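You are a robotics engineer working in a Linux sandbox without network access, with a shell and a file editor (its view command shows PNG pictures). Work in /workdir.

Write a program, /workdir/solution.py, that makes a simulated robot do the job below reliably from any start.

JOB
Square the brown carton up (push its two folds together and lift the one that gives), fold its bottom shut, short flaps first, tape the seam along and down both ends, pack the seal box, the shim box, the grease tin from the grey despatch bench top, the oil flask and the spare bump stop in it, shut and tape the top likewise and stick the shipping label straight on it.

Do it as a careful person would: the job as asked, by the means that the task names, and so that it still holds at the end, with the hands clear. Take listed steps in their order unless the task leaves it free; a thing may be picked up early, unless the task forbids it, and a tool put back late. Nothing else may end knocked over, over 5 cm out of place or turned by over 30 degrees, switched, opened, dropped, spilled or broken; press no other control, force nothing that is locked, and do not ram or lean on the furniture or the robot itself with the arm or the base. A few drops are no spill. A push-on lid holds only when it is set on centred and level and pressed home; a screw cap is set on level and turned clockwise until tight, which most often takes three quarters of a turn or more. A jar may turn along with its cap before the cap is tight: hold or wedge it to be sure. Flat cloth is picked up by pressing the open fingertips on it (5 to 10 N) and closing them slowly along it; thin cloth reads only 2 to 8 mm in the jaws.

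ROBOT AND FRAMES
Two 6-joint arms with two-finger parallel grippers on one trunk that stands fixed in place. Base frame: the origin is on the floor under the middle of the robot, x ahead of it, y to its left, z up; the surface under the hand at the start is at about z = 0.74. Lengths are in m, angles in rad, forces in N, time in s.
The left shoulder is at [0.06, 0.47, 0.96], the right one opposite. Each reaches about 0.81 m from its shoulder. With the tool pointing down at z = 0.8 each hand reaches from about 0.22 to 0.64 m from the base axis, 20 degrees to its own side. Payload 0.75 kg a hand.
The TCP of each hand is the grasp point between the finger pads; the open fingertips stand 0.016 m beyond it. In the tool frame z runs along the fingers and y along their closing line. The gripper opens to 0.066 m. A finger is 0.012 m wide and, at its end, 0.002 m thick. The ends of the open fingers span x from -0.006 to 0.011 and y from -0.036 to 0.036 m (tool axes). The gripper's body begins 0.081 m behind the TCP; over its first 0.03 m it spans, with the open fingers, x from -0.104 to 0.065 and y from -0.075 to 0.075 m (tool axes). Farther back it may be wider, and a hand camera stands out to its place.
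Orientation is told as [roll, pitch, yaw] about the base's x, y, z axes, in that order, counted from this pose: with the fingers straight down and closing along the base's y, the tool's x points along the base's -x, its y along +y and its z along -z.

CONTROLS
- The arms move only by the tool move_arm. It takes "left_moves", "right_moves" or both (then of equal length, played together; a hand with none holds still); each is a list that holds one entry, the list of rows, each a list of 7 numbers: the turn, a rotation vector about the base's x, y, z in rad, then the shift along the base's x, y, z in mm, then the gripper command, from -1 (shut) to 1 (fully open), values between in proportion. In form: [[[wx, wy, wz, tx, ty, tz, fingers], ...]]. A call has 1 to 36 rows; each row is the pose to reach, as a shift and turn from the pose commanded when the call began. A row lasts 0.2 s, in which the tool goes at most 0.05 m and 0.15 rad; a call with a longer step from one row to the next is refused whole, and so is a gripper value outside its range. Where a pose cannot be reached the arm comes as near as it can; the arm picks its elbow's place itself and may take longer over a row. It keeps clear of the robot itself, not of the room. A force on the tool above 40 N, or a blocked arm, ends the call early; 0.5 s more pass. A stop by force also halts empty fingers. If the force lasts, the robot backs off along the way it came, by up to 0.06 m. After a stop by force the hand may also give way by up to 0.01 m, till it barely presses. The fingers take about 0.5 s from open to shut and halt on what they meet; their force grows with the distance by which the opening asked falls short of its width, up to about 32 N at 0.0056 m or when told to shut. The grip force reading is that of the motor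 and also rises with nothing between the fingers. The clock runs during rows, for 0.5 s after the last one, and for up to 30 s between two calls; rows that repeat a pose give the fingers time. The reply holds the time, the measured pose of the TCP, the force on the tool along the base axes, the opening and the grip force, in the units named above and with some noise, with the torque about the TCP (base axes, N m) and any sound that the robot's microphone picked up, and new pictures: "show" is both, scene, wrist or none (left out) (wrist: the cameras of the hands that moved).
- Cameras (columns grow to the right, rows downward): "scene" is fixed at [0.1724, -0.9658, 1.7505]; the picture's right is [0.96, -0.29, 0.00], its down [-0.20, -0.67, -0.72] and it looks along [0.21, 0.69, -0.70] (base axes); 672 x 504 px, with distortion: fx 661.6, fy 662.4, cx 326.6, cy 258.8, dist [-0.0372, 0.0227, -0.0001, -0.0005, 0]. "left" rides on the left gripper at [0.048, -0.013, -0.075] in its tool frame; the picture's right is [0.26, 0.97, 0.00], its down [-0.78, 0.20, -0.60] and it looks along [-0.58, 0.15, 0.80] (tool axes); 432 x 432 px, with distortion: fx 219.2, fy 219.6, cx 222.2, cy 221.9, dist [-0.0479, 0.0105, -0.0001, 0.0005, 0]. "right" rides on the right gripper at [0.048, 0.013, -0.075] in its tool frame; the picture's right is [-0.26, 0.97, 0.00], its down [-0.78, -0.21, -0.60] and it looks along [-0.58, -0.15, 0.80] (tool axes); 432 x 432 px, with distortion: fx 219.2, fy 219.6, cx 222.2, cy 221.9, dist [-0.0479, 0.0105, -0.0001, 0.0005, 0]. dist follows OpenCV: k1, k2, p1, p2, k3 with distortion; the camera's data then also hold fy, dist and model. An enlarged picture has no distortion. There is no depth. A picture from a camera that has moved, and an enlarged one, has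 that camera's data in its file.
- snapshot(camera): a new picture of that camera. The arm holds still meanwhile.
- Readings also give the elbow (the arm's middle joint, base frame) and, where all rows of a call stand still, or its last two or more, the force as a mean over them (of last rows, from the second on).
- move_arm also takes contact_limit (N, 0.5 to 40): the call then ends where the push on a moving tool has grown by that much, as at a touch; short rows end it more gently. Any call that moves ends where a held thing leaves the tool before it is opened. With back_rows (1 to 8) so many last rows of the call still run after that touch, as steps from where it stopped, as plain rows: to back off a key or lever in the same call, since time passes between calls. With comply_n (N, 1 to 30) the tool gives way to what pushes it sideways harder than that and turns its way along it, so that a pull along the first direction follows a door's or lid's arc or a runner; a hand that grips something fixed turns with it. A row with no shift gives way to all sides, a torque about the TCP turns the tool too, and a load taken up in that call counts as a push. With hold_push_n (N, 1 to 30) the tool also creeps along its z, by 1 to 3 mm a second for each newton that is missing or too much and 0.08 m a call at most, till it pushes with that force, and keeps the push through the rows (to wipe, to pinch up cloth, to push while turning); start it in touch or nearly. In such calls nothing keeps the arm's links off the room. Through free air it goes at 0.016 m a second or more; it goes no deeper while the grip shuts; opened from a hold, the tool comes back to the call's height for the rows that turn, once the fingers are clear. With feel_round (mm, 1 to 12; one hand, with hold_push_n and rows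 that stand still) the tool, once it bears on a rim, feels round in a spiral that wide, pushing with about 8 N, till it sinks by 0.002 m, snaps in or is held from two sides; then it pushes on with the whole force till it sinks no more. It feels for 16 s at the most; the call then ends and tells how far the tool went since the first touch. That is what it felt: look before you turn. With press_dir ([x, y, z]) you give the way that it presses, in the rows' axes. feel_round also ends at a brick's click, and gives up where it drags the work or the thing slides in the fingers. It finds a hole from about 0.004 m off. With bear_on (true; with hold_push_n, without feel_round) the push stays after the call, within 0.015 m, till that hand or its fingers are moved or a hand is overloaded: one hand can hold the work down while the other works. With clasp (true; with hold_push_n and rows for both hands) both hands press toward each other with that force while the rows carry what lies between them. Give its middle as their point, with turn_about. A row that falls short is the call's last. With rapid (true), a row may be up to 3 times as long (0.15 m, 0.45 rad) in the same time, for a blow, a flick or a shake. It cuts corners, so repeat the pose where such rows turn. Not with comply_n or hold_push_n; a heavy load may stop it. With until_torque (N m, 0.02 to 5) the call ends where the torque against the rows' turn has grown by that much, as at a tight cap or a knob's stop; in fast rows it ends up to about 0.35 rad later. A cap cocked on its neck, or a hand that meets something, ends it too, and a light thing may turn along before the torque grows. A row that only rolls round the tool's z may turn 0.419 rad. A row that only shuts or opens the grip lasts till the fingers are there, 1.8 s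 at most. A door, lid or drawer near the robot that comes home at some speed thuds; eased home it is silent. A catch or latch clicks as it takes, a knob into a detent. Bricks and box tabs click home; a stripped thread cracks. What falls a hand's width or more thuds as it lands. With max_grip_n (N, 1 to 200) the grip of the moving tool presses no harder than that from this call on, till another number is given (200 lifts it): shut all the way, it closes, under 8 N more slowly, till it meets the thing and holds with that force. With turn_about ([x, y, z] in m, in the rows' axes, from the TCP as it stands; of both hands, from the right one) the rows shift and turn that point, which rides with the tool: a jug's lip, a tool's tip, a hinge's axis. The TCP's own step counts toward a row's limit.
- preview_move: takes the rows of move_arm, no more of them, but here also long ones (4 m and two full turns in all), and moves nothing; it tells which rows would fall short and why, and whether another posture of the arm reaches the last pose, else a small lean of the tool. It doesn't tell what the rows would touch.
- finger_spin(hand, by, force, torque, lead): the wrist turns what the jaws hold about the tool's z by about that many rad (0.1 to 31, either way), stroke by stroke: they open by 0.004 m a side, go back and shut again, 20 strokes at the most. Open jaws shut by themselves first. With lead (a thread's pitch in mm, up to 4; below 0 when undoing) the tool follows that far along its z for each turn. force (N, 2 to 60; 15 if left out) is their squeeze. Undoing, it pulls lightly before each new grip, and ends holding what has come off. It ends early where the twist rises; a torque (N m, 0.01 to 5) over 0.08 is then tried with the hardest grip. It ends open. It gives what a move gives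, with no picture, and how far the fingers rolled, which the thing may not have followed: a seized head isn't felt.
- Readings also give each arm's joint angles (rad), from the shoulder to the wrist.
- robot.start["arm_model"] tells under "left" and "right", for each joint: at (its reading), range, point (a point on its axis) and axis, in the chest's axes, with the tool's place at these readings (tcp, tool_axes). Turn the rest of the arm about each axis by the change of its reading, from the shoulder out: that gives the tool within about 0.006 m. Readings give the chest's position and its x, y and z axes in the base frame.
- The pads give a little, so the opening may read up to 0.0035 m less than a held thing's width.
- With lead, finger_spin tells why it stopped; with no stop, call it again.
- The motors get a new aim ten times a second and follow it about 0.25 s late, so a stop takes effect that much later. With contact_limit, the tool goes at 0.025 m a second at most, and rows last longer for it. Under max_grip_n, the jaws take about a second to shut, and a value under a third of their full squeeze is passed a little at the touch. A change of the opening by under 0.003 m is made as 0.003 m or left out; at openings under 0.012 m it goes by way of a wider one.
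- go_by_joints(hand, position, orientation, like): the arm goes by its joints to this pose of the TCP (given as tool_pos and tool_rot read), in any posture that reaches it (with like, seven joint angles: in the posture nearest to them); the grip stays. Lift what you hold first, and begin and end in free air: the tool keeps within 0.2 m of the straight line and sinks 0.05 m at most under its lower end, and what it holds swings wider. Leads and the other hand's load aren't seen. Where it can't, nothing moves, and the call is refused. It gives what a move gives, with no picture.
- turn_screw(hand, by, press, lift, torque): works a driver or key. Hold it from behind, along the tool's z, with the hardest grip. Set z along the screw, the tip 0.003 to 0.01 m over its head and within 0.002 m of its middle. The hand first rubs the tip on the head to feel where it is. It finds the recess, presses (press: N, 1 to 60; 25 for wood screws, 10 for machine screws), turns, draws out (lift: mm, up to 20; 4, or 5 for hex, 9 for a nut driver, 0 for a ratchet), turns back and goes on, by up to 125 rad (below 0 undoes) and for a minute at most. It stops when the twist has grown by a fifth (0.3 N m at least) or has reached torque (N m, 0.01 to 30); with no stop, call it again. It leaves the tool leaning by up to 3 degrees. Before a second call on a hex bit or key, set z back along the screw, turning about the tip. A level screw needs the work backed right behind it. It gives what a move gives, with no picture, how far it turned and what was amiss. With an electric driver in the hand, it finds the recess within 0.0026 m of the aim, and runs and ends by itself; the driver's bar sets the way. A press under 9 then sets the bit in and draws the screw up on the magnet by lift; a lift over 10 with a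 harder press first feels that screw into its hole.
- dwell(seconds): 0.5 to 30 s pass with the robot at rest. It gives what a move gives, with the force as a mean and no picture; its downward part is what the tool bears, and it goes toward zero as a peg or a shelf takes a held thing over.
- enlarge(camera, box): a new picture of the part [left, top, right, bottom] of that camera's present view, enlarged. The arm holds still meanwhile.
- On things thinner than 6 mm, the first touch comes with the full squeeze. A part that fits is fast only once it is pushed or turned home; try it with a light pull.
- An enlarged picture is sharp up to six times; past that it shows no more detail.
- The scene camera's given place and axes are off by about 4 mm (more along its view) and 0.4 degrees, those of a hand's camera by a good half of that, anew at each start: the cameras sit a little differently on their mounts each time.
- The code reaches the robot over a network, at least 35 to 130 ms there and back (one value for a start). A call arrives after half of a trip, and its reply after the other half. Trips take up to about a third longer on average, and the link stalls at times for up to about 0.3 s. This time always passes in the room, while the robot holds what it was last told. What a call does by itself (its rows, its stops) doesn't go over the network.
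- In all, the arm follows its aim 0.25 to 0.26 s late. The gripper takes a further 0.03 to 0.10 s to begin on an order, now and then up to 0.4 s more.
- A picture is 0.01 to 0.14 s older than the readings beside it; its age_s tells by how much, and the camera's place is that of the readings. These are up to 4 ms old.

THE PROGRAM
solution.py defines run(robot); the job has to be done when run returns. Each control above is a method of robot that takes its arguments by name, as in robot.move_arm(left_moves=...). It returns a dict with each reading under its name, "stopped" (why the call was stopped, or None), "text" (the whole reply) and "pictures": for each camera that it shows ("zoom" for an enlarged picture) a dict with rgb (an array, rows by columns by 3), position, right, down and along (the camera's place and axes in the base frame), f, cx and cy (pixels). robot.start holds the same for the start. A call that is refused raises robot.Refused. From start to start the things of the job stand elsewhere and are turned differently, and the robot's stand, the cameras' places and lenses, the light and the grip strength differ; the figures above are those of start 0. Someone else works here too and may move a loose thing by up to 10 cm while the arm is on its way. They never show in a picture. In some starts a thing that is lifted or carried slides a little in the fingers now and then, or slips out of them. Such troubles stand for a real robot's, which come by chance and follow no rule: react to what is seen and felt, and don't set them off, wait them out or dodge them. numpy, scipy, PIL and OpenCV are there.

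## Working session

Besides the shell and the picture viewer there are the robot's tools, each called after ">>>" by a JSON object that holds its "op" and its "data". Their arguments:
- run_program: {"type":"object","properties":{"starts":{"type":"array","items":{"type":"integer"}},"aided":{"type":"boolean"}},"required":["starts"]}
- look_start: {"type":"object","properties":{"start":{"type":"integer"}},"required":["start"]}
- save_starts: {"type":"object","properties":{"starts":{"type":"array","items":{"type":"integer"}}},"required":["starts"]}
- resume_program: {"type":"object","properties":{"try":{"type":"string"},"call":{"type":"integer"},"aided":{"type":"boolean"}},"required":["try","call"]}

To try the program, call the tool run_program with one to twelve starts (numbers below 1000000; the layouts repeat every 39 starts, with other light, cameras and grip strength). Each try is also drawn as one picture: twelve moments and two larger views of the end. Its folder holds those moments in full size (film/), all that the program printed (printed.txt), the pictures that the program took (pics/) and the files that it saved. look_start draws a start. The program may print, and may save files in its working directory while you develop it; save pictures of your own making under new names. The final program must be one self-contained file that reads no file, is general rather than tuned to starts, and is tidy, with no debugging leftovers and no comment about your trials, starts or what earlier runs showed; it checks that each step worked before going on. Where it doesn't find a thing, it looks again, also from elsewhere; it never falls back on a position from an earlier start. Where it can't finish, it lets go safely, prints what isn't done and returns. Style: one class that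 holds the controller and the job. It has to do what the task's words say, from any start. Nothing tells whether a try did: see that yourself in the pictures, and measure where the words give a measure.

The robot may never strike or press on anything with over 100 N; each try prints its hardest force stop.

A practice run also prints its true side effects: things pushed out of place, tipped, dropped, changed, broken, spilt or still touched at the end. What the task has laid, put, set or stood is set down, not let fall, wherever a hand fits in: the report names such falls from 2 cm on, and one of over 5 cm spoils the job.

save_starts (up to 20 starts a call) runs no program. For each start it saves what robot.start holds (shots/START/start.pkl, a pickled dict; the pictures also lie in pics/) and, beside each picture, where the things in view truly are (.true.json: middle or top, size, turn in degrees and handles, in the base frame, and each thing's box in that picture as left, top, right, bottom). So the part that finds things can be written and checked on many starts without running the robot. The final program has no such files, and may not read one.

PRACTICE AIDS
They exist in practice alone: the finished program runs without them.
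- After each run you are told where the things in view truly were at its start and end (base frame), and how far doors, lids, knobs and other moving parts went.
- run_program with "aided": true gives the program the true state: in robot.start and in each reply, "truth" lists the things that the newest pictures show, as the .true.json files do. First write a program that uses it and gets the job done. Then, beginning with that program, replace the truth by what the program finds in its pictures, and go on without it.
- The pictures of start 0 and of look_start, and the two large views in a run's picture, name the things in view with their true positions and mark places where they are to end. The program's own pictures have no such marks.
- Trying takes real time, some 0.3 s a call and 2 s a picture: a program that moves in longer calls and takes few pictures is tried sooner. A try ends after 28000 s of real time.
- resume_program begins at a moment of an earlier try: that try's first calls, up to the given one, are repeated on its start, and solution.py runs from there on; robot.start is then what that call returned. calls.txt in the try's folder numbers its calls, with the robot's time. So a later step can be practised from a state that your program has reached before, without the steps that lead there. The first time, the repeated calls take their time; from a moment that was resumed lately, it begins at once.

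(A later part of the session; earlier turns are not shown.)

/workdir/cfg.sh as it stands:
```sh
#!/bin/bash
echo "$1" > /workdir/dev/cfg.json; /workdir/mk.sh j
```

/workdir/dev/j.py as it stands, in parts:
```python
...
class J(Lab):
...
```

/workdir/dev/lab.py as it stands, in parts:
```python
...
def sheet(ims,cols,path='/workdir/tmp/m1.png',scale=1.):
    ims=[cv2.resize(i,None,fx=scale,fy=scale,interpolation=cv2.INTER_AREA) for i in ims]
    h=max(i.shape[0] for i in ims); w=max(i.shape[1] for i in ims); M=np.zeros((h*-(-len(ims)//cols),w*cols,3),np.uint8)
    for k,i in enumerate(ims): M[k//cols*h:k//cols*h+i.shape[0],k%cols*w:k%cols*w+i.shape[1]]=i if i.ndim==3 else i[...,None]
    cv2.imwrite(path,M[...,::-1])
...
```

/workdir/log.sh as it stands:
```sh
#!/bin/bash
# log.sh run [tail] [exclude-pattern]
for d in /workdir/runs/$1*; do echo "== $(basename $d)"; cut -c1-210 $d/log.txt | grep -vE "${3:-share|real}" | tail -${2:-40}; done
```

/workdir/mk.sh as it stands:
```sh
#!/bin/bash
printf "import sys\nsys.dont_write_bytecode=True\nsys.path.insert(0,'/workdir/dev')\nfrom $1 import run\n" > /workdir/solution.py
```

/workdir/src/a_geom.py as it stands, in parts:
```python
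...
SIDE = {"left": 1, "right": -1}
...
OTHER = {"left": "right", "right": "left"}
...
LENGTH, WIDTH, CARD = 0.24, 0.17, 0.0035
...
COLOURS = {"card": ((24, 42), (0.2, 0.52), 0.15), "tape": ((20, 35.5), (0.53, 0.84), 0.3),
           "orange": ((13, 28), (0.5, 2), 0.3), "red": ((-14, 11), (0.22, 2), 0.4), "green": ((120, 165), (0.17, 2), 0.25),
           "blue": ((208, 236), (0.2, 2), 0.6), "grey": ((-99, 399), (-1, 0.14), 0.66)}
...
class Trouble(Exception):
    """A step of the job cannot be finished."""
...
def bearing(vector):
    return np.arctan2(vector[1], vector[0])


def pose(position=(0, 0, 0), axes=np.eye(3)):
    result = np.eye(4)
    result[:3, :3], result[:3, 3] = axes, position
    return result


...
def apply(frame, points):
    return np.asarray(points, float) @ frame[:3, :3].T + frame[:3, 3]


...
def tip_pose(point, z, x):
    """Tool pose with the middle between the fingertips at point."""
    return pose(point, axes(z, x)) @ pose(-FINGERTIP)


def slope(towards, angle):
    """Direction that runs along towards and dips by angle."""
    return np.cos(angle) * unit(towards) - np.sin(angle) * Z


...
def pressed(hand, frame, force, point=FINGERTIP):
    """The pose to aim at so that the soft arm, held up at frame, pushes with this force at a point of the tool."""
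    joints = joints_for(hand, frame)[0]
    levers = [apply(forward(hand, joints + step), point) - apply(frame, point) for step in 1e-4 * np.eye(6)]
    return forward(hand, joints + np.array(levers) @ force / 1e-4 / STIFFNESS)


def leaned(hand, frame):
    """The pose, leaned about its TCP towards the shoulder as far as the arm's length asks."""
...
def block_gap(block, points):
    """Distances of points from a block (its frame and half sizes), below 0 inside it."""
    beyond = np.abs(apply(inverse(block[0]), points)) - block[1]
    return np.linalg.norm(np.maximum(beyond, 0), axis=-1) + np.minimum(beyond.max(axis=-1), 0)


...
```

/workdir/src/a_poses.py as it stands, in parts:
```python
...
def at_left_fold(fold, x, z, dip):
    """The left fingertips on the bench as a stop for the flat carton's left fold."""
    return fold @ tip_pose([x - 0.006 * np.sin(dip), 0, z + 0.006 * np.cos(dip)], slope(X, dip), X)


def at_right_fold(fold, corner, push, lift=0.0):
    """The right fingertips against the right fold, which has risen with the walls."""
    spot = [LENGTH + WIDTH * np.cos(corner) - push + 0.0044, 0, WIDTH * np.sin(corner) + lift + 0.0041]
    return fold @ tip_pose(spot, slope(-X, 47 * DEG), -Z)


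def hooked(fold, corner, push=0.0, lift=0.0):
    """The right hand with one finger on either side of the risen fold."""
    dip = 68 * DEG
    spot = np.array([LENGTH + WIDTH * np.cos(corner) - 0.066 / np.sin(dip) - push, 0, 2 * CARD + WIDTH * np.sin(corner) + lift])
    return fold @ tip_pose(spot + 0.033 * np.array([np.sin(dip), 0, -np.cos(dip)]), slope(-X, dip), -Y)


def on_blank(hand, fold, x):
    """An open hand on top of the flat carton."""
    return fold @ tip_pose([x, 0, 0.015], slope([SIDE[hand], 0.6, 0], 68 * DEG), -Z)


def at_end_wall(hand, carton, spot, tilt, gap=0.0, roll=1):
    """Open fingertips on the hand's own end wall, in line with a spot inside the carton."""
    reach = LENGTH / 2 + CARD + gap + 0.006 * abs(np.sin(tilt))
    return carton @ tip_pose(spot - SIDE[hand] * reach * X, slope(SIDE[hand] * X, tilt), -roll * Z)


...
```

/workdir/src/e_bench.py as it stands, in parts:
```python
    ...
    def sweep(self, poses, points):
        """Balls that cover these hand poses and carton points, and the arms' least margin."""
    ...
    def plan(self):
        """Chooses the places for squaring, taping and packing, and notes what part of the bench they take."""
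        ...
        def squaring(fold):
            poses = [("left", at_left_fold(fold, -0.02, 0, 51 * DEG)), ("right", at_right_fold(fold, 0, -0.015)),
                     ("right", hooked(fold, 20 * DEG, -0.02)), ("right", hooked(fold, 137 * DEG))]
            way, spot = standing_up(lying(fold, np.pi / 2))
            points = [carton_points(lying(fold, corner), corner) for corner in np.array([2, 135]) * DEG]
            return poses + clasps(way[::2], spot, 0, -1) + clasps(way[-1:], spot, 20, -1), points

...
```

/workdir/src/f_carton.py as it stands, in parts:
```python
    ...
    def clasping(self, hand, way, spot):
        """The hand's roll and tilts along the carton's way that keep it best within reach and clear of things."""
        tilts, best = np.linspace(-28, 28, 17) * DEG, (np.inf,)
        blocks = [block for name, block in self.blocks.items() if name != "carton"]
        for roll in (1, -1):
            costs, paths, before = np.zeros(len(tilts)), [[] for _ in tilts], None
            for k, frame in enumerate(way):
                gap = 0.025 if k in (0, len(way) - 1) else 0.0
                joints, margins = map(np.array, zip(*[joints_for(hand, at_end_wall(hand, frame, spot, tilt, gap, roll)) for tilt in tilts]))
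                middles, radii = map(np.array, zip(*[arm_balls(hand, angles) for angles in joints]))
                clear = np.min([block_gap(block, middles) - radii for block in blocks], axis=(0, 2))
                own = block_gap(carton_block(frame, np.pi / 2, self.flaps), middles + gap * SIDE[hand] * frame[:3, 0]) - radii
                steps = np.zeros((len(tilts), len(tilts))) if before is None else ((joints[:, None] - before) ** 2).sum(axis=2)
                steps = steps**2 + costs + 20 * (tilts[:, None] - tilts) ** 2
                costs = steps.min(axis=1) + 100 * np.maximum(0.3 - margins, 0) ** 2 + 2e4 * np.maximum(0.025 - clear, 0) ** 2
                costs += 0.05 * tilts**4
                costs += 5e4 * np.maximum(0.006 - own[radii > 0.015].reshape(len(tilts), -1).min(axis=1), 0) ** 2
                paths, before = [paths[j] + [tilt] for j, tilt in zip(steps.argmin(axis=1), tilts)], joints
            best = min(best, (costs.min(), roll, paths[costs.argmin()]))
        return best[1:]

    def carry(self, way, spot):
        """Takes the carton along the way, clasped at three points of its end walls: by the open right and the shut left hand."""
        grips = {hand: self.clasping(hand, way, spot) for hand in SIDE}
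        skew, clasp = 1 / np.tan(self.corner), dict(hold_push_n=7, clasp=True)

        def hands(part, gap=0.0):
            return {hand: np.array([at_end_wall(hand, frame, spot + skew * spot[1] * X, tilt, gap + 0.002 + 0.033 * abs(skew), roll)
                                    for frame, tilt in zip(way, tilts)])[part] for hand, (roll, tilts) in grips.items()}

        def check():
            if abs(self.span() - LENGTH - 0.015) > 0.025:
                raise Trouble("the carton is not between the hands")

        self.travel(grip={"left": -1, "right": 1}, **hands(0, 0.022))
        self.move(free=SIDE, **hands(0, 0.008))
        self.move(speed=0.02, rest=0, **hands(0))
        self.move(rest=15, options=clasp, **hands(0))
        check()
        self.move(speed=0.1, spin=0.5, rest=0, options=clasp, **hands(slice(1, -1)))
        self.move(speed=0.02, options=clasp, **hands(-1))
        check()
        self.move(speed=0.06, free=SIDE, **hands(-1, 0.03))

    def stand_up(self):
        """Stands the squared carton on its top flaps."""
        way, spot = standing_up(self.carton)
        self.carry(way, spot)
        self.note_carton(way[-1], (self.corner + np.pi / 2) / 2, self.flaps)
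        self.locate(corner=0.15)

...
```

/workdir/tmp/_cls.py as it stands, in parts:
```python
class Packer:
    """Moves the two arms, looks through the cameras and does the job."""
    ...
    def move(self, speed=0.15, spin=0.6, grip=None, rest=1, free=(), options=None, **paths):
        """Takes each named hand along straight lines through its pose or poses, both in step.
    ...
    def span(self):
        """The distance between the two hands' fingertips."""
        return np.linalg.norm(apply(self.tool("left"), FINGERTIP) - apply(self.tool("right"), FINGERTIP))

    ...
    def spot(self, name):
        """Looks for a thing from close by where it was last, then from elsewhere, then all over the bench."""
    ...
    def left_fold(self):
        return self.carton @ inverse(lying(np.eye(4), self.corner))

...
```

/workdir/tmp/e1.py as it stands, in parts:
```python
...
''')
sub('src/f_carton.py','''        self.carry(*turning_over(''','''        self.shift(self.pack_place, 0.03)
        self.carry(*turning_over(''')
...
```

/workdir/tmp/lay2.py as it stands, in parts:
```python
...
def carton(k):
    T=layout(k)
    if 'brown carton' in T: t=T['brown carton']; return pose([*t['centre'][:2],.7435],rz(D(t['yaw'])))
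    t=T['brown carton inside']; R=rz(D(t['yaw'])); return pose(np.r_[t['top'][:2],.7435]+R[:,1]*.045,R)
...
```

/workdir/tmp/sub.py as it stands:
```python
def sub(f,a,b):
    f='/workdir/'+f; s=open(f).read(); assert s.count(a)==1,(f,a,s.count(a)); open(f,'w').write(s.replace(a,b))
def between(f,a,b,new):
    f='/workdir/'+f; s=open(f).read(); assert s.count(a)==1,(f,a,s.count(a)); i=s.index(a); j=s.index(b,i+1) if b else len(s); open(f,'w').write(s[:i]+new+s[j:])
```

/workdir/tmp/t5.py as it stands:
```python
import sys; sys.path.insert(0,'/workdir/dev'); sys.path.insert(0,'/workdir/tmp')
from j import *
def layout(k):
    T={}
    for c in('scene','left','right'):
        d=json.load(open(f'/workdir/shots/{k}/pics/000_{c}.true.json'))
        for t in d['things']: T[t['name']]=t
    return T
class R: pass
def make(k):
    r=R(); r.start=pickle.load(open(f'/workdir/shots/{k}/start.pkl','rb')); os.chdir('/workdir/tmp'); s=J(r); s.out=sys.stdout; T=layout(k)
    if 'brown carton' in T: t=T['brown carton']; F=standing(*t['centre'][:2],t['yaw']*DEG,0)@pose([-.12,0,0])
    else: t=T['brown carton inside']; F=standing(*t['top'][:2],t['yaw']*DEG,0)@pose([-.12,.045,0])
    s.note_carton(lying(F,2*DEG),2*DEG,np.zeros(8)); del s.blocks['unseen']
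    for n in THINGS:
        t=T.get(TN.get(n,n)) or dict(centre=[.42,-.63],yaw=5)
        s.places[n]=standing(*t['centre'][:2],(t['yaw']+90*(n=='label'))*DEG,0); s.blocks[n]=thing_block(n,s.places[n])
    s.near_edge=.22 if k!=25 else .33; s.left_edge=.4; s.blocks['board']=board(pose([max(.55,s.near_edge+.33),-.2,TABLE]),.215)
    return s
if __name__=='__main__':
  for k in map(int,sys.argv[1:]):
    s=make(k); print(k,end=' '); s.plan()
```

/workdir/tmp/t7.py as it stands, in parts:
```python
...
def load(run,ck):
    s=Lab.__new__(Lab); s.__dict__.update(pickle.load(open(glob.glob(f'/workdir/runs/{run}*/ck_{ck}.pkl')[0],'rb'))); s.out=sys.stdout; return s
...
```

```bash
cd /workdir && cat > tmp/e.py <<'E'
import sys; sys.path.insert(0,'tmp')
from sub import *
between('src/f_carton.py','    def carry(self, way, spot):','    def stand_up(self):','''    def carry(self, way, spot):
        """Takes the carton along the way, clasped at three points of its end walls; the hand that stands squarer is shut."""
        grips = {hand: self.clasping(hand, way, spot) for hand in SIDE}
        shut = min(SIDE, key=lambda hand: np.abs(grips[hand][1]).max())
        clasp = dict(hold_push_n=6, clasp=True)

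        def hands(part, gap=0.0, force=0.0, skew=0.0):
            return {hand: np.array([pressed(hand, at_end_wall(hand, frame, spot + skew * spot[1] * X, tilt, gap + 0.033 * abs(skew), roll),
                                            force * SIDE[hand] * frame[:3, 0])
                                    for frame, tilt in zip(way, tilts)])[part] for hand, (roll, tilts) in grips.items()}

        def check():
            if abs(self.span() - LENGTH - 0.01) > 0.02:
                raise Trouble("the carton is not between the hands")

        skew = 1 / np.tan(self.corner)
        self.travel(grip={shut: -1, OTHER[shut]: 1}, **hands(0, 0.024, 0, skew))
        self.move(free=SIDE, **hands(0, 0.01, 0, skew))
        self.move(speed=0.02, rest=0, **hands(0, 0.002, 0, skew))
        self.move(speed=0.02, rest=0, **hands(0, 0, 8, skew / 2))
        self.move(rest=10, options=clasp, **hands(0, 0, 8))
        check()
        self.move(speed=0.1, spin=0.5, rest=0, options=clasp, **hands(slice(1, -1), 0, 8))
        self.move(speed=0.02, options=clasp, **hands(-1, 0, 8))
        check()
        self.move(speed=0.06, free=SIDE, **hands(-1, 0.024))

''')
sub('src/a_geom.py','"orange": ((13, 28), (0.5, 2), 0.3)','"orange": ((13, 35), (0.47, 2), 0.3)')
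E
python3 tmp/e.py; cat > dev/p2.py <<'E'
_tr=J.travel
def travel(s,grip=None,**k):
    if grip and grip.get('right')==-1 and grip.get('left')==1: grip=dict(left=-1,right=1)
    return _tr(s,grip,**k)
J.travel=travel
E
./cfg.sh '{"resume":["085_start9","square"],"stop":"stand","fatal":1,"film":["carry"],"split":{"carry":2},"verbose":["stand"],"r":0.24,"patch":"p2"}'
```

```text
(no output)
```

>>> {"op": "resume_program", "data": {"try": "085_start9", "call": 252, "aided": true}}

```text
start 9: the program ran to its end; ended at 470 s after 32 calls; force stops 0; side effects: none; picture: runs/092_start9/film.png
truly, at the start (base frame, m): brown carton middle [0.347, -0.178, 0.742], turned -63.0 degrees; seal box middle [0.31, 0.251, 0.756], turned 157.0 degrees; brown carton inside top [0.307, -0.199, 0.828], turned -63.0 degrees; shim box middle [0.421, 0.069, 0.751], turned 169.0 degrees; grease tin middle [0.317, 0.006, 0.753], turned 47.0 degrees; oil flask middle [0.269, 0.107, 0.755], turned -98.0 degrees; spare bump stop middle [0.555, -0.026, 0.76], turned 141.0 degrees; shipping label middle [0.514, 0.166, 0.815], turned -99.0 degrees; brown carton back wall middle [0.424, -0.329, 0.752], turned to 178.0 degrees (shut 90.0, open 0.0); brown carton back top flap middle [0.508, -0.287, 0.752], turned to 0.0 degrees (shut 90.0, open 0.0); brown carton left wall middle [0.331, -0.147, 0.749], turned to 2.0 degrees (shut 90.0, open 0.0); brown carton front top flap middle [0.43, -0.135, 0.742], turned to 0.0 degrees (shut 90.0, open 0.0); brown carton left top flap middle [0.411, -0.106, 0.749], turned to 0.0 degrees (shut 90.0, open 0.0); brown carton back bottom flap middle [0.341, -0.372, 0.752], turned to 0.0 degrees (shut 90.0, open 0.0);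 brown carton front bottom flap middle [0.263, -0.221, 0.742], turned to 0.0 degrees (shut 90.0, open 0.0); brown carton left bottom flap middle [0.251, -0.188, 0.749], turned to 0.0 degrees (shut 90.0, open 0.0)
truly, at the end (base frame, m): brown carton middle [0.268, -0.077, 0.876], turned -86.0 degrees; seal box middle [0.381, 0.302, 0.756], turned 154.0 degrees; brown carton inside top [0.355, -0.071, 0.921], turned -86.0 degrees; shim box middle [0.249, 0.161, 0.751], turned 35.0 degrees; grease tin middle [0.246, 0.264, 0.753], turned -67.0 degrees; spare bump stop middle [0.494, 0.327, 0.76], turned -154.0 degrees; shipping label middle [0.514, 0.166, 0.815], turned -99.0 degrees; brown carton left bottom flap middle [0.347, 0.042, 0.966], turned to -0.0 degrees (shut 90.0, open 0.0); brown carton left wall middle [0.347, 0.042, 0.876], turned to 84.4 degrees (shut 90.0, open 0.0); brown carton right bottom flap middle [0.362, -0.201, 0.966], turned to 0.0 degrees (shut 90.0, open 0.0); brown carton front bottom flap middle [0.268, -0.077, 0.97], turned to 0.6 degrees (shut 90.0, open 0.0); brown carton right wall middle [0.363, -0.201, 0.876], turned to 84.4 degrees (shut 90.0, open 0.0); brown carton left top flap middle [0.347, 0.041, 0.787], turned to 1.3 degrees (shut 90.0, open 0.0); red tape gun middle [0.383, -0.634, 0.769], turned 0.0 degrees; brown carton back bottom flap middle [0.442, -0.082, 0.97], turned to 0.0 degrees (shut 90.0, open 0.0); brown carton right top flap middle [0.362, -0.201, 0.787], turned to -0.0 degrees (shut 90.0, open 0.0)
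truly, parts that move: brown carton back wall turns from 90 (shut) to 0 (open) degrees: 178 at the start, 86.9 to 178 on the way, 95.6 at the end; brown carton back top flap turns from 90 (shut) to 0 (open) degrees: 0 at the start, -1.2 to 0 on the way, -1.2 at the end; brown carton left wall turns from 90 (shut) to 0 (open) degrees: 2 at the start, 2 to 93.1 on the way, 84.4 at the end; brown carton front top flap turns from 90 (shut) to 0 (open) degrees: 0 at the start, 0 to 0 on the way, 0 at the end; brown carton left top flap turns from 90 (shut) to 0 (open) degrees: 0 at the start, 0 to 1.3 on the way, 1.3 at the end; brown carton back bottom flap turns from 90 (shut) to 0 (open) degrees: 0 at the start, 0 to 0 on the way, 0 at the end; brown carton front bottom flap turns from 90 (shut) to 0 (open) degrees: 0 at the start, 0 to 0.6 on the way, 0.6 at the end; brown carton left bottom flap turns from 90 (shut) to 0 (open) degrees: 0 at the start, 0 to 0 on the way, -0 at the end
```

```bash
cd /workdir; ./log.sh 092_start9 60 "share" | cut -c1-150 | tail -30
```

```text
[258 438]   carry 0.2580 L [0.352 0.07  0.856] e[-0.  1. -1.] F[-4  5  5] o0.0000 R [ 0.345 -0.22   0.856] e[ 0. -1. -1.] F[-2 -2 -5] o0.0660
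[259 438]    film TRUE [ 0.373 -0.079  0.828] -92.3 z [-1.    0.04 -0.  ] th93 b[? 0 0 -0] t[? -0 -1 1]
[259 438]       tips [-131.   27.   25.] [127.  27.  24.]
[260 441]   carry 0.2478 L [0.348 0.063 0.855] e[16. 14. -4.] F[-6 17  7] o0.0000 R [ 0.346 -0.216  0.856] e[ 11. -12.  -1.] F[ -1 -12  -5] o0.0660
[261 441]    film TRUE [ 0.374 -0.077  0.829] -92.3 z [-1.    0.04  0.  ] th90 b[? 0 0 -0] t[? -0 -1 1]
[261 441]       tips [-123.   26.   30.] [124.  27.  25.]
[262 444]   carry 0.2482 L [0.348 0.063 0.855] e[17. 15. -3.] F[-3 12  5] o0.0000 R [ 0.344 -0.217  0.856] e[ 10. -12.  -0.] F[ 0 -8 -7] o0.0660
[263 444]    film TRUE [ 0.374 -0.078  0.829] -92.7 z [-1.    0.05 -0.  ] th90 b[? 0 0 -0] t[? -0 -1 1]
[263 444]       tips [-123.   26.   30.] [125.  27.  25.]
[264 445]   carry 0.2482 L [0.354 0.062 0.911] e[15. 15. -5.] F[-2 12 -8] o0.0000 R [ 0.353 -0.218  0.913] e[ 11. -14.  -0.] F[  0 -10  -8] o0.0660
[265 445]    film TRUE [ 0.373 -0.078  0.88 ] -92.1 z [-0.96  0.04  0.26] th89 b[? 0 0 -0] t[? -0 ? 1]
[265 445]       tips [-123.   25.   29.] [125.  26.  25.]
[266 447]   carry 0.2482 L [0.373 0.061 0.952] e[16. 16. -4.] F[-1 11 -7] o0.0000 R [ 0.37  -0.219  0.951] e[ 12. -16.  -0.] F[ -2 -10  -8] o0.0660
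[267 447]    film TRUE [ 0.373 -0.079  0.917] -91.6 z [-0.71  0.03  0.7 ] th89 b[? 0 0 -0] t[? -0 ? 1]
[267 447]       tips [-123.   24.   27.] [125.  23.  24.]
[268 449]   carry 0.2484 L [0.385 0.06  0.943] e[12. 18. -3.] F[-8 13  2] o0.0000 R [ 0.383 -0.22   0.94 ] e[ 10. -17.   1.] F[-5 -9  3] o0.0660
[269 449]    film TRUE [ 0.367 -0.08   0.913] -90.8 z [-0.27  0.03  0.96] th89 b[? 0 0 -0] t[? -0 ? 1]
[269 449]       tips [-123.   23.   25.] [125.  23.  21.]
[270 451]   carry 0.2485 L [0.392 0.06  0.917] e[12. 18. -3.] F[-9 12  3] o0.0000 R [ 0.388 -0.221  0.915] e[ 10. -18.   1.] F[-7 -9  3] o0.0660
[271 451]    film TRUE [ 0.366 -0.08   0.894] -90.6 z [-0.01  0.02  1.  ] th89 b[? 0 0 -0] t[? -0 ? 1]
[271 451]       tips [-124.   23.   24.] [125.  23.  20.]
[272 453]   carry 0.2469 L [0.392 0.058 0.903] e[12. 16.  2.] F[-3  8  6] o0.0000 R [ 0.39  -0.221  0.895] e[ 12. -19.   1.] F[-6 -8  5] o0.0660
[273 453]    film TRUE [ 0.358 -0.08   0.877] -85.9 z [-0.    0.01  1.  ] th83 b[? 0 0 -0] t[? -0 ? 1]
[273 453]       tips [-119.   41.   24.] [127.  23.  20.]
[274 455]   carry 0.3073 L [0.403 0.09  0.899] e[-1.  5.  1.] F[ 8 -5 -6] o0.0000 R [ 0.391 -0.249  0.896] e[ 1. -6.  2.] F[ 2  1 -6] o0.0660
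[275 455]    film TRUE [ 0.355 -0.079  0.876] -86.3 z [0. 0. 1.] th84 b[? 0 0 -0] t[? -0 ? 1]
[275 455]       tips [-151.   57.   20.] [155.  27.  22.]
[282 465] locate [ 0.351 -0.08 ] -86 err [-4. -0. -0.  0.] moved [-17.  -1.   7.] th 84/84 [ 0  1  0 -1] [ 1  0  0  0  0  0 -1  1]
[283 467] CK stand 283 real 47
[284 470] END
```

```bash
cd /workdir && ./cfg.sh '{"resume":["085_start9","square"],"stop":"stand","fatal":1,"film":["carry"],"split":{"carry":2},"verbose":["stand"],"r":0.24}'
```

```text
(no output)
```

>>> {"op": "resume_program", "data": {"try": "085_start9", "call": 252, "aided": true}}

```text
start 9: the program ran to its end; ended at 454 s after 21 calls; force stops 0; side effects: w carton is still touched; w carton right is still touched; w carton back is still touched; picture: runs/093_start9/film.png
truly, at the start (base frame, m): brown carton middle [0.347, -0.178, 0.742], turned -63.0 degrees; seal box middle [0.31, 0.251, 0.756], turned 157.0 degrees; brown carton inside top [0.307, -0.199, 0.828], turned -63.0 degrees; shim box middle [0.421, 0.069, 0.751], turned 169.0 degrees; grease tin middle [0.317, 0.006, 0.753], turned 47.0 degrees; oil flask middle [0.269, 0.107, 0.755], turned -98.0 degrees; spare bump stop middle [0.555, -0.026, 0.76], turned 141.0 degrees; shipping label middle [0.514, 0.166, 0.815], turned -99.0 degrees; brown carton back wall middle [0.424, -0.329, 0.752], turned to 178.0 degrees (shut 90.0, open 0.0); brown carton back top flap middle [0.508, -0.287, 0.752], turned to 0.0 degrees (shut 90.0, open 0.0); brown carton left wall middle [0.331, -0.147, 0.749], turned to 2.0 degrees (shut 90.0, open 0.0); brown carton front top flap middle [0.43, -0.135, 0.742], turned to 0.0 degrees (shut 90.0, open 0.0);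 brown carton left top flap middle [0.411, -0.106, 0.749], turned to 0.0 degrees (shut 90.0, open 0.0); brown carton back bottom flap middle [0.341, -0.372, 0.752], turned to 0.0 degrees (shut 90.0, open 0.0); brown carton front bottom flap middle [0.263, -0.221, 0.742], turned to 0.0 degrees (shut 90.0, open 0.0); brown carton left bottom flap middle [0.251, -0.188, 0.749], turned to 0.0 degrees (shut 90.0, open 0.0)
truly, at the end (base frame, m): brown carton middle [0.225, -0.078, 0.876], turned -66.0 degrees; seal box middle [0.381, 0.302, 0.756], turned 154.0 degrees; brown carton inside top [0.304, -0.042, 0.921], turned -66.0 degrees; shim box middle [0.249, 0.161, 0.751], turned 35.0 degrees; grease tin middle [0.246, 0.264, 0.753], turned -67.0 degrees; oil flask middle [0.593, 0.301, 0.755], turned -18.0 degrees; shipping label middle [0.514, 0.166, 0.815], turned -99.0 degrees; brown carton right wall middle [0.361, -0.186, 0.876], turned to 67.5 degrees (shut 90.0, open 0.0); brown carton right bottom flap middle [0.36, -0.186, 0.966], turned to 0.0 degrees (shut 90.0, open 0.0); brown carton right top flap middle [0.36, -0.186, 0.787], turned to -0.0 degrees (shut 90.0, open 0.0); brown carton back wall middle [0.398, -0.071, 0.876], turned to 112.5 degrees (shut 90.0, open 0.0); brown carton left wall middle [0.262, 0.037, 0.876], turned to 67.5 degrees (shut 90.0, open 0.0); brown carton back bottom flap middle [0.398, -0.071, 0.97], turned to 0.0 degrees (shut 90.0, open 0.0); brown carton left bottom flap middle [0.262, 0.037, 0.966], turned to -0.0 degrees (shut 90.0, open 0.0); brown carton back top flap middle [0.398, -0.071, 0.783], turned to -0.0 degrees (shut 90.0, open 0.0); brown carton left top flap middle [0.262, 0.036, 0.787], turned to 1.2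 degrees (shut 90.0, open 0.0)
truly, parts that move: brown carton back wall turns from 90 (shut) to 0 (open) degrees: 178 at the start, 86.9 to 178 on the way, 112.5 at the end; brown carton back top flap turns from 90 (shut) to 0 (open) degrees: 0 at the start, -1.2 to 0 on the way, -0 at the end; brown carton left wall turns from 90 (shut) to 0 (open) degrees: 2 at the start, 2 to 93.1 on the way, 67.5 at the end; brown carton front top flap turns from 90 (shut) to 0 (open) degrees: 0 at the start, 0 to 0 on the way, 0 at the end; brown carton left top flap turns from 90 (shut) to 0 (open) degrees: 0 at the start, 0 to 1.3 on the way, 1.2 at the end; brown carton back bottom flap turns from 90 (shut) to 0 (open) degrees: 0 at the start, 0 to 0 on the way, 0 at the end; brown carton front bottom flap turns from 90 (shut) to 0 (open) degrees: 0 at the start, 0 to 0.6 on the way, 0.6 at the end; brown carton left bottom flap turns from 90 (shut) to 0 (open) degrees: 0 at the start, 0 to 0 on the way, -0 at the end
```

```bash
cd /workdir; ./log.sh 093_start9 60 "share" | cut -c1-150 | tail -27
```

```text
[257 437]       tips [-140.   27.   25.] [132.  28.  27.]
[258 439]   carry 0.2580 L [0.353 0.07  0.856] e[ 1.  0. -1.] F[-4  4  5] o0.0660 R [ 0.345 -0.22   0.856] e[ 0. -1. -0.] F[-4 -2  4] o0.0000
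[259 439]    film TRUE [ 0.373 -0.079  0.828] -92.3 z [-1.    0.04 -0.  ] th93 b[? 0 0 -0] t[? -0 -1 1]
[259 439]       tips [-131.   27.   24.] [127.  28.  25.]
[260 441]   carry 0.2479 L [0.35  0.063 0.857] e[18. 13. -2.] F[-4 15  4] o0.0660 R [ 0.345 -0.217  0.855] e[ 11. -12.  -2.] F[ -1 -12  -1] o0.0000
[261 441]    film TRUE [ 0.374 -0.077  0.829] -92.2 z [-1.    0.04 -0.  ] th90 b[? 0 0 -0] t[? -0 -1 1]
[261 441]       tips [-124.   28.   28.] [124.  26.  26.]
[262 444]   carry 0.2481 L [0.35  0.063 0.857] e[19. 15. -2.] F[ 0 10  3] o0.0660 R [ 0.344 -0.217  0.855] e[ 10. -12.  -1.] F[-1 -8  0] o0.0000
[263 444]    film TRUE [ 0.374 -0.078  0.829] -92.4 z [-1.    0.04 -0.  ] th90 b[? 0 0 -0] t[? -0 -1 1]
[263 444]       tips [-124.   28.   27.] [124.  26.  26.]
[264 446]   carry 0.2483 L [0.356 0.062 0.912] e[17. 15. -4.] F[-2 12 -8] o0.0660 R [ 0.353 -0.218  0.912] e[ 11. -13.  -1.] F[  1 -10  -8] o0.0000
[265 446]    film TRUE [ 0.373 -0.078  0.88 ] -91.8 z [-0.96  0.03  0.26] th89 b[? 0 0 -0] t[? -0 ? 1]
[265 446]       tips [-123.   27.   27.] [125.  26.  26.]
[266 448]   carry 0.2482 L [0.374 0.062 0.953] e[18. 16. -3.] F[ 0 12 -8] o0.0660 R [ 0.369 -0.219  0.95 ] e[ 11. -15.  -1.] F[ -2 -10  -8] o0.0000
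[267 448]    film TRUE [ 0.372 -0.078  0.917] -91.5 z [-0.7   0.02  0.71] th89 b[? 0 0 -0] t[? -0 ? 1]
[267 448]       tips [-123.   25.   25.] [125.  23.  24.]
[268 450]   carry 0.2481 L [0.387 0.06  0.943] e[14. 18. -2.] F[-8 13  1] o0.0660 R [ 0.382 -0.22   0.938] e[  9. -17.  -0.] F[-6 -8  3] o0.0000
[269 450]    film TRUE [ 0.367 -0.078  0.913] -90.8 z [-0.26  0.01  0.97] th87 b[? 0 0 -0] t[? -0 ? 1]
[269 450]       tips [-122.   25.   22.] [126.  23.  22.]
[270 451]   carry 0.2295 L [0.382 0.05  0.921] e[2. 8. 0.] F[-9  5  3] o0.0660 R [ 0.38  -0.211  0.915] e[ 3. -9.  1.] F[-6 -2  4] o0.0000
[271 451]    film TRUE [ 0.311 -0.081  0.876] -67.2 z [0. 0. 1.] th71 b[? 0 0 -0] t[? -0 ? 1]
[271 451]       tips [-79. 109.  43.] [132.  20.  41.]
[272 453]   carry 0.2151 L [0.386 0.043 0.901] e[ 7.  2. -0.] F[-6  7  4] o0.0660 R [ 0.383 -0.204  0.896] e[ 5. -1.  2.] F[-6 -4  5] o0.0000
[273 453]    film TRUE [ 0.311 -0.074  0.876] -65.8 z [-0.  0.  1.] th68 b[? 0 0 -0] t[? -0 -0 ?]
[273 453]       tips [-63. 109.  22.] [133.  19.  22.]
[273 453] RECOVER the carton is not between the hands ['attempt', 'stand_up', 'carry', 'check']
[273 453] L [0.386 0.043 0.901] e[ 7.  2. -0.] F[-6  7  4] o0.0660 R [ 0.383 -0.204  0.896] e[ 5. -1.  2.] F[-6 -4  5] o0.0000
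```

```bash
cd /workdir && cat > tmp/e.py <<'E'
import sys; sys.path.insert(0,'tmp')
from sub import *
sub('src/f_carton.py',"costs += 0.05 * tilts**4","costs += 4 * tilts**2")
sub('src/e_bench.py','''            poses = [("left", at_left_fold(fold, -0.02, 0, 51 * DEG)), ("right", at_right_fold(fold, 0, -0.015)),
                     ("right", hooked(fold, 20 * DEG, -0.02)), ("right", hooked(fold, 137 * DEG))]
''','''            poses = [("left", at_left_fold(fold, -0.01, 0, dip * DEG)) for dip in (51, 73)] + [("left", on_blank("left", fold))]
            poses += [("right", at_right_fold(fold, 0, -0.015)), ("right", hooked(fold, 20 * DEG, -0.02)), ("right", hooked(fold, 137 * DEG))]
''')
sub('src/a_poses.py','''def on_blank(hand, fold, x):
    """An open hand on top of the flat carton."""
    return fold @ tip_pose([x, 0, 0.015], slope([SIDE[hand], 0.6, 0], 68 * DEG), -Z)
''','''def on_blank(hand, fold, x=None):
    """An open hand on top of the flat carton, at its own end unless x is given."""
    x = {"left": 0.045, "right": 0.33}[hand] if x is None else x
    return leaned(hand, fold @ tip_pose([x, 0, 0.015], slope([SIDE[hand], 0.6, 0], 68 * DEG), -Z))
''')
E
python3 tmp/e.py; cat > tmp/t11.py <<'E'
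from t5 import *
P={}
_bp=J.best_place
def bp(s,places,needs,fixed=("label","tape gun","board","stand")):
    r=_bp(s,places,needs,fixed); m,ra,mar=s.sweep(*needs(r[0])); g={n:(block_gap(s.blocks[n],m)-ra).min() for n in fixed}; n=min(g,key=g.get)
    s.info.append(f'({r[0][0,3]:.2f},{r[0][1,3]:.2f},{bearing(r[0][:,0])/DEG:.0f})'+(f' {n[:2]}{g[n]*1e3:.0f} m{mar:.2f}' if min(g[n],mar/7)<.0195 else '')); return r
J.best_place=bp
for k in (map(int,sys.argv[1:]) if sys.argv[1:] else range(39)):
    s=make(k); s.info=[]; t=time.time(); Packer.plan(s); print(k,' | '.join(s.info),f'{time.time()-t:.0f}s'); P[k]=(s.fold_place,s.work_place,s.pack_place,dict(s.blocks))
if not sys.argv[1:]: pickle.dump(P,open('plans.pkl','wb'))
E
cd tmp && time python3 t11.py
```

```text
0 (0.37,0.04,-90) | (0.35,-0.08,-38) st14 m0.10 | (0.35,-0.05,-83) 2s
1 (0.37,0.04,-90) | (0.35,-0.08,-38) st14 m0.10 | (0.35,-0.05,-83) 2s
2 (0.37,0.04,-90) | (0.35,-0.08,-38) st14 m0.10 | (0.35,-0.05,-83) 2s
3 (0.37,0.04,-90) | (0.35,-0.08,-38) st14 m0.10 | (0.35,-0.05,-83) 2s
4 (0.37,0.04,-90) la-13 m0.31 | (0.35,-0.10,-38) la9 m-0.02 | (0.35,-0.05,-83) 3s
5 (0.35,-0.02,-82) la-5 m0.13 | (0.35,-0.08,-38) st14 m0.10 | (0.35,-0.05,-83) 3s
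6 (0.35,0.04,-90) | (0.35,-0.08,-38) st14 m0.10 | (0.35,-0.05,-83) 2s
7 (0.35,-0.02,-90) ta0 m0.25 | (0.35,-0.08,-38) st14 m0.10 | (0.35,-0.05,-83) la19 m0.14 3s
8 (0.35,0.04,-90) | (0.35,-0.08,-38) st14 m0.10 | (0.35,-0.05,-83) 2s
9 (0.35,-0.00,-90) | (0.35,-0.08,-38) st14 m0.10 | (0.35,-0.05,-83) 2s
10 (0.37,0.04,-82) la-13 m0.20 | (0.33,-0.12,-46) st-4 m-0.02 | (0.33,-0.07,-75) la11 m0.06 4s
11 (0.35,0.04,-90) | (0.35,-0.08,-38) st14 m0.10 | (0.35,-0.05,-83) 2s
12 (0.37,0.04,-90) | (0.35,-0.08,-38) st14 m0.10 | (0.35,-0.05,-83) 2s
13 (0.35,-0.02,-90) ta0 m0.25 | (0.35,-0.08,-38) st14 m0.10 | (0.35,-0.05,-83) 3s
14 (0.35,-0.00,-90) | (0.35,-0.08,-38) st14 m0.10 | (0.35,-0.05,-83) 2s
15 (0.37,0.04,-90) | (0.35,-0.08,-38) st14 m0.10 | (0.35,-0.05,-83) 2s
16 (0.35,-0.06,-90) | (0.35,-0.08,-38) st14 m0.10 | (0.35,-0.05,-83) 2s
17 (0.35,-0.02,-82) ta-1 m0.13 | (0.35,-0.08,-38) st14 m0.10 | (0.35,-0.05,-83) 3s
18 (0.37,-0.02,-98) st-9 m0.19 | (0.35,-0.08,-38) st14 m0.10 | (0.35,-0.05,-83) 3s
19 (0.37,0.04,-90) | (0.35,-0.08,-38) st14 m0.10 | (0.35,-0.05,-83) 2s
20 (0.37,0.04,-90) | (0.35,-0.08,-38) st14 m0.10 | (0.35,-0.05,-83) 2s
21 (0.35,0.02,-90) | (0.35,-0.08,-38) st14 m0.10 | (0.35,-0.05,-83) 2s
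22 (0.35,-0.00,-90) | (0.35,-0.08,-38) st14 m0.10 | (0.35,-0.05,-83) 2s
23 (0.37,0.04,-90) | (0.35,-0.08,-38) st14 m0.10 | (0.35,-0.05,-83) 2s
24 (0.37,0.04,-90) | (0.35,-0.08,-38) st14 m0.10 | (0.35,-0.05,-83) 2s
25 (0.44,0.04,-90) | (0.43,-0.06,-38) st58 m-0.03 | (0.44,0.01,-69) 2s
26 (0.37,0.04,-90) | (0.35,-0.08,-38) st14 m0.10 | (0.35,-0.05,-83) 2s
27 (0.35,0.04,-90) | (0.35,-0.08,-38) st14 m0.10 | (0.35,-0.05,-83) 2s
28 (0.35,0.04,-90) | (0.35,-0.08,-38) st14 m0.10 | (0.35,-0.05,-83) 2s
29 (0.37,-0.02,-98) st-9 m0.19 | (0.35,-0.08,-38) st14 m0.10 | (0.35,-0.05,-83) 3s
30 (0.35,0.04,-90) | (0.35,-0.08,-38) st14 m0.10 | (0.35,-0.05,-83) 2s
31 (0.37,0.04,-90) | (0.35,-0.08,-38) st14 m0.10 | (0.35,-0.05,-83) 2s
32 (0.37,0.04,-90) | (0.35,-0.08,-38) st14 m0.10 | (0.35,-0.05,-83) 2s
33 (0.35,0.04,-90) | (0.35,-0.08,-38) st14 m0.10 | (0.35,-0.05,-83) 2s
34 (0.35,0.04,-90) | (0.35,-0.08,-38) st14 m0.10 | (0.35,-0.05,-83) 2s
35 (0.37,0.04,-90) | (0.35,-0.08,-38) st14 m0.10 | (0.35,-0.05,-83) 2s
36 (0.37,0.02,-90) | (0.35,-0.08,-38) st14 m0.10 | (0.35,-0.05,-83) 2s
37 (0.37,-0.02,-98) st-9 m0.19 | (0.35,-0.08,-38) st14 m0.10 | (0.35,-0.05,-83) 3s
38 (0.37,0.04,-90) | (0.35,-0.08,-38) st14 m0.10 | (0.35,-0.05,-83) 2s
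real	1m19.032s
user	1m18.904s
sys	0m0.080s
```

```bash
cd /workdir/tmp && cat > t27.py <<'E'
from t5 import *
P=pickle.load(open('plans.pkl','rb'))
ims=[]
for k in (4,5,7,10,13,17,18,29,37,16,25,12):
    s=make(k); im=np.full((300,520,3),235,np.uint8)
    px=lambda p:np.int32(np.c_[(0.45-np.array(p)[...,1])*400,(0.8-np.array(p)[...,0])*400])
    def rect(F,h,c,t=1): cv2.polylines(im,[px(apply(F,[[a*h[0],b*h[1],0] for a,b in((1,1),(1,-1),(-1,-1),(-1,1))]))],True,c,t)
    for n in THINGS: rect(*s.blocks[n],(200,0,0) if n in('label','tape gun') else (0,120,0))
    rect(s.left_fold()@pose([.205,0,0]),[.205,.136],(150,100,30),2); rect(P[k][0]@pose([.205,0,0]),[.205,.136],(0,0,255))
    rect(P[k][1],[.1235,.0885],(200,0,200)); cv2.line(im,*px([[.183,.45],[.183,-.85]]).tolist(),(0,0,0))
    cv2.putText(im,f'{k} feeder {s.places["label"][:2,3].round(2)} gun {s.places["tape gun"][:2,3].round(2)}',(5,15),0,.45,(0,0,0)); ims.append(im)
sheet(ims,3,scale=.85)
E
python3 t27.py
```

```text
(no output)
```

View /workdir/tmp/m1.png

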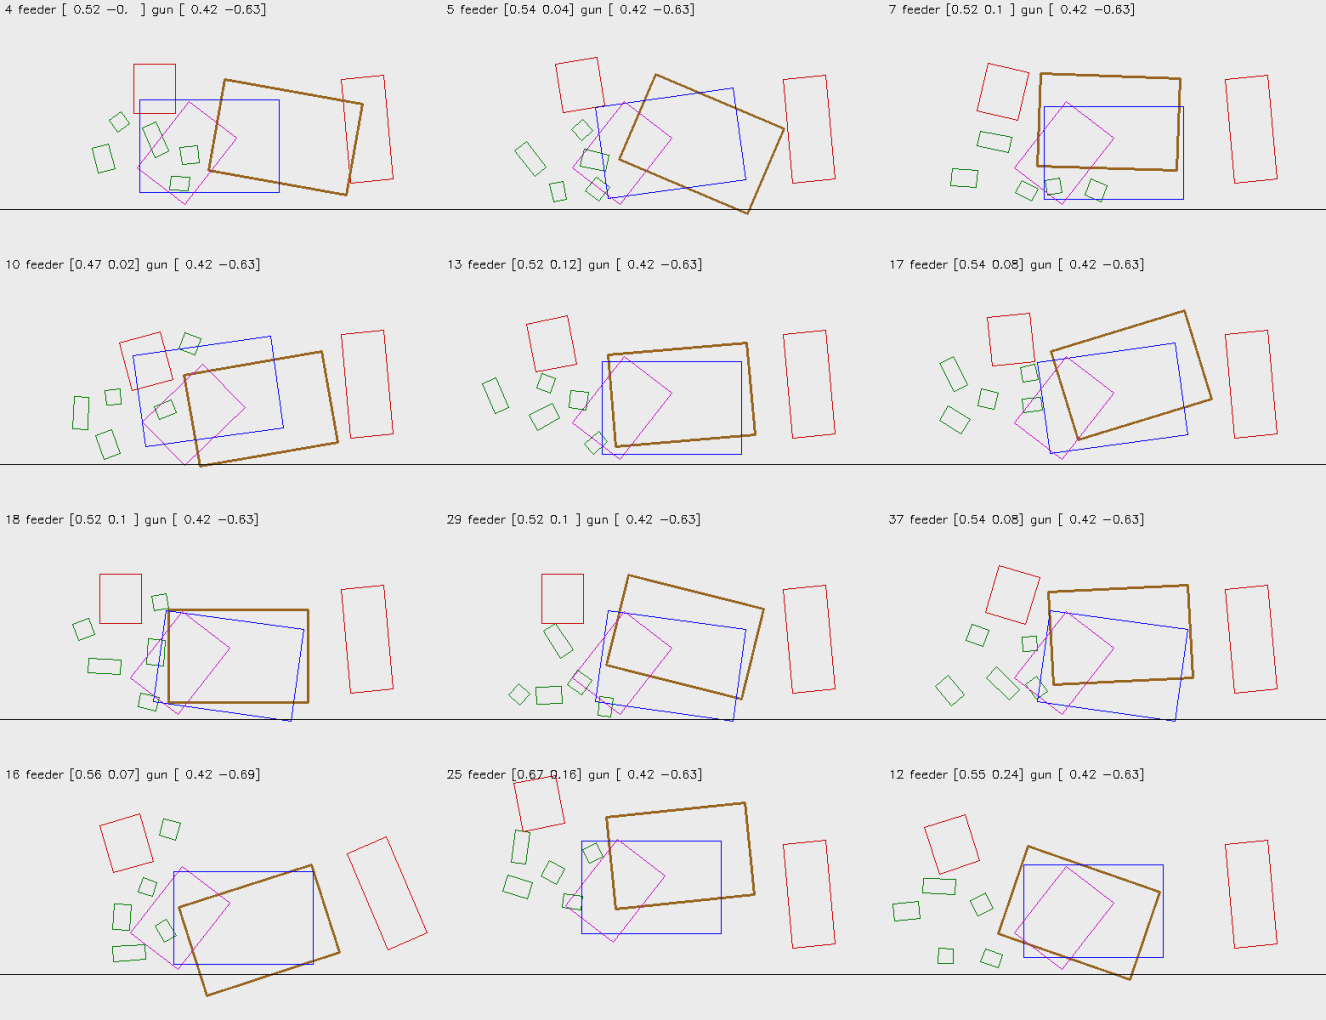

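>>> {"op": "save_starts", "data": {"starts": [43,44,46,49,52,56,57,68,76,64,82,83,85,88,91,95,96,107,115,103]}}

```text
shots/43: start.pkl, pics/000_scene.true.json, pics/000_right.true.json, pics/000_left.true.json
shots/44: start.pkl, pics/000_scene.true.json, pics/000_right.true.json, pics/000_left.true.json
shots/46: start.pkl, pics/000_scene.true.json, pics/000_right.true.json, pics/000_left.true.json
shots/49: start.pkl, pics/000_scene.true.json, pics/000_right.true.json, pics/000_left.true.json
shots/52: start.pkl, pics/000_scene.true.json, pics/000_right.true.json, pics/000_left.true.json
shots/56: start.pkl, pics/000_scene.true.json, pics/000_right.true.json, pics/000_left.true.json
shots/57: start.pkl, pics/000_scene.true.json, pics/000_right.true.json, pics/000_left.true.json
shots/68: start.pkl, pics/000_scene.true.json, pics/000_right.true.json, pics/000_left.true.json
shots/76: start.pkl, pics/000_scene.true.json, pics/000_right.true.json, pics/000_left.true.json
shots/64: start.pkl, pics/000_scene.true.json, pics/000_right.true.json, pics/000_left.true.json
shots/82: start.pkl, pics/000_scene.true.json, pics/000_right.true.json, pics/000_left.true.json
shots/83: start.pkl, pics/000_scene.true.json, pics/000_right.true.json, pics/000_left.true.json
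shots/85: start.pkl, pics/000_scene.true.json, pics/000_right.true.json, pics/000_left.true.json
shots/88: start.pkl, pics/000_scene.true.json, pics/000_right.true.json, pics/000_left.true.json
shots/91: start.pkl, pics/000_scene.true.json, pics/000_right.true.json, pics/000_left.true.json
shots/95: start.pkl, pics/000_scene.true.json, pics/000_right.true.json, pics/000_left.true.json
shots/96: start.pkl, pics/000_scene.true.json, pics/000_right.true.json, pics/000_left.true.json
shots/107: start.pkl, pics/000_scene.true.json, pics/000_right.true.json, pics/000_left.true.json
shots/115: start.pkl, pics/000_scene.true.json, pics/000_right.true.json, pics/000_left.true.json
shots/103: start.pkl, pics/000_scene.true.json, pics/000_right.true.json, pics/000_left.true.json
```

```bash
cd /workdir/tmp && cat > t28.py <<'E'
from t5 import *
for k in (4,5,7,10,13,17,18,29,37,25):
    for n in (k,k+39,k+78):
        T=layout(n); g=T.get('red tape gun'); l=T['shipping label']; print(n,l['centre'][:2],g and (g['centre'][:2],g['yaw']),end=' | ')
    print()
E
python3 t28.py
```

```text
4 [0.525, -0.005] None | 43 [0.525, -0.005] None | 82 [0.525, -0.005] None | 
5 [0.537, 0.042] None | 44 [0.537, 0.042] None | 83 [0.537, 0.042] None | 
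7 [0.516, 0.103] None | 46 [0.516, 0.103] None | 85 [0.516, 0.103] None | 
10 [0.474, 0.017] None | 49 [0.474, 0.017] None | 88 [0.474, 0.017] None | 
13 [0.525, 0.125] None | 52 [0.525, 0.125] None | 91 [0.525, 0.125] None | 
17 [0.538, 0.075] None | 56 [0.538, 0.075] None | 95 [0.538, 0.075] None | 
18 [0.525, 0.095] None | 57 [0.525, 0.095] None | 96 [0.525, 0.095] None | 
29 [0.525, 0.095] None | 68 [0.525, 0.095] None | 107 [0.525, 0.095] None | 
37 [0.537, 0.076] None | 76 [0.537, 0.076] None | 115 [0.537, 0.076] None | 
25 [0.674, 0.161] None | 64 [0.674, 0.161] None | 103 [0.674, 0.161] None | 
```

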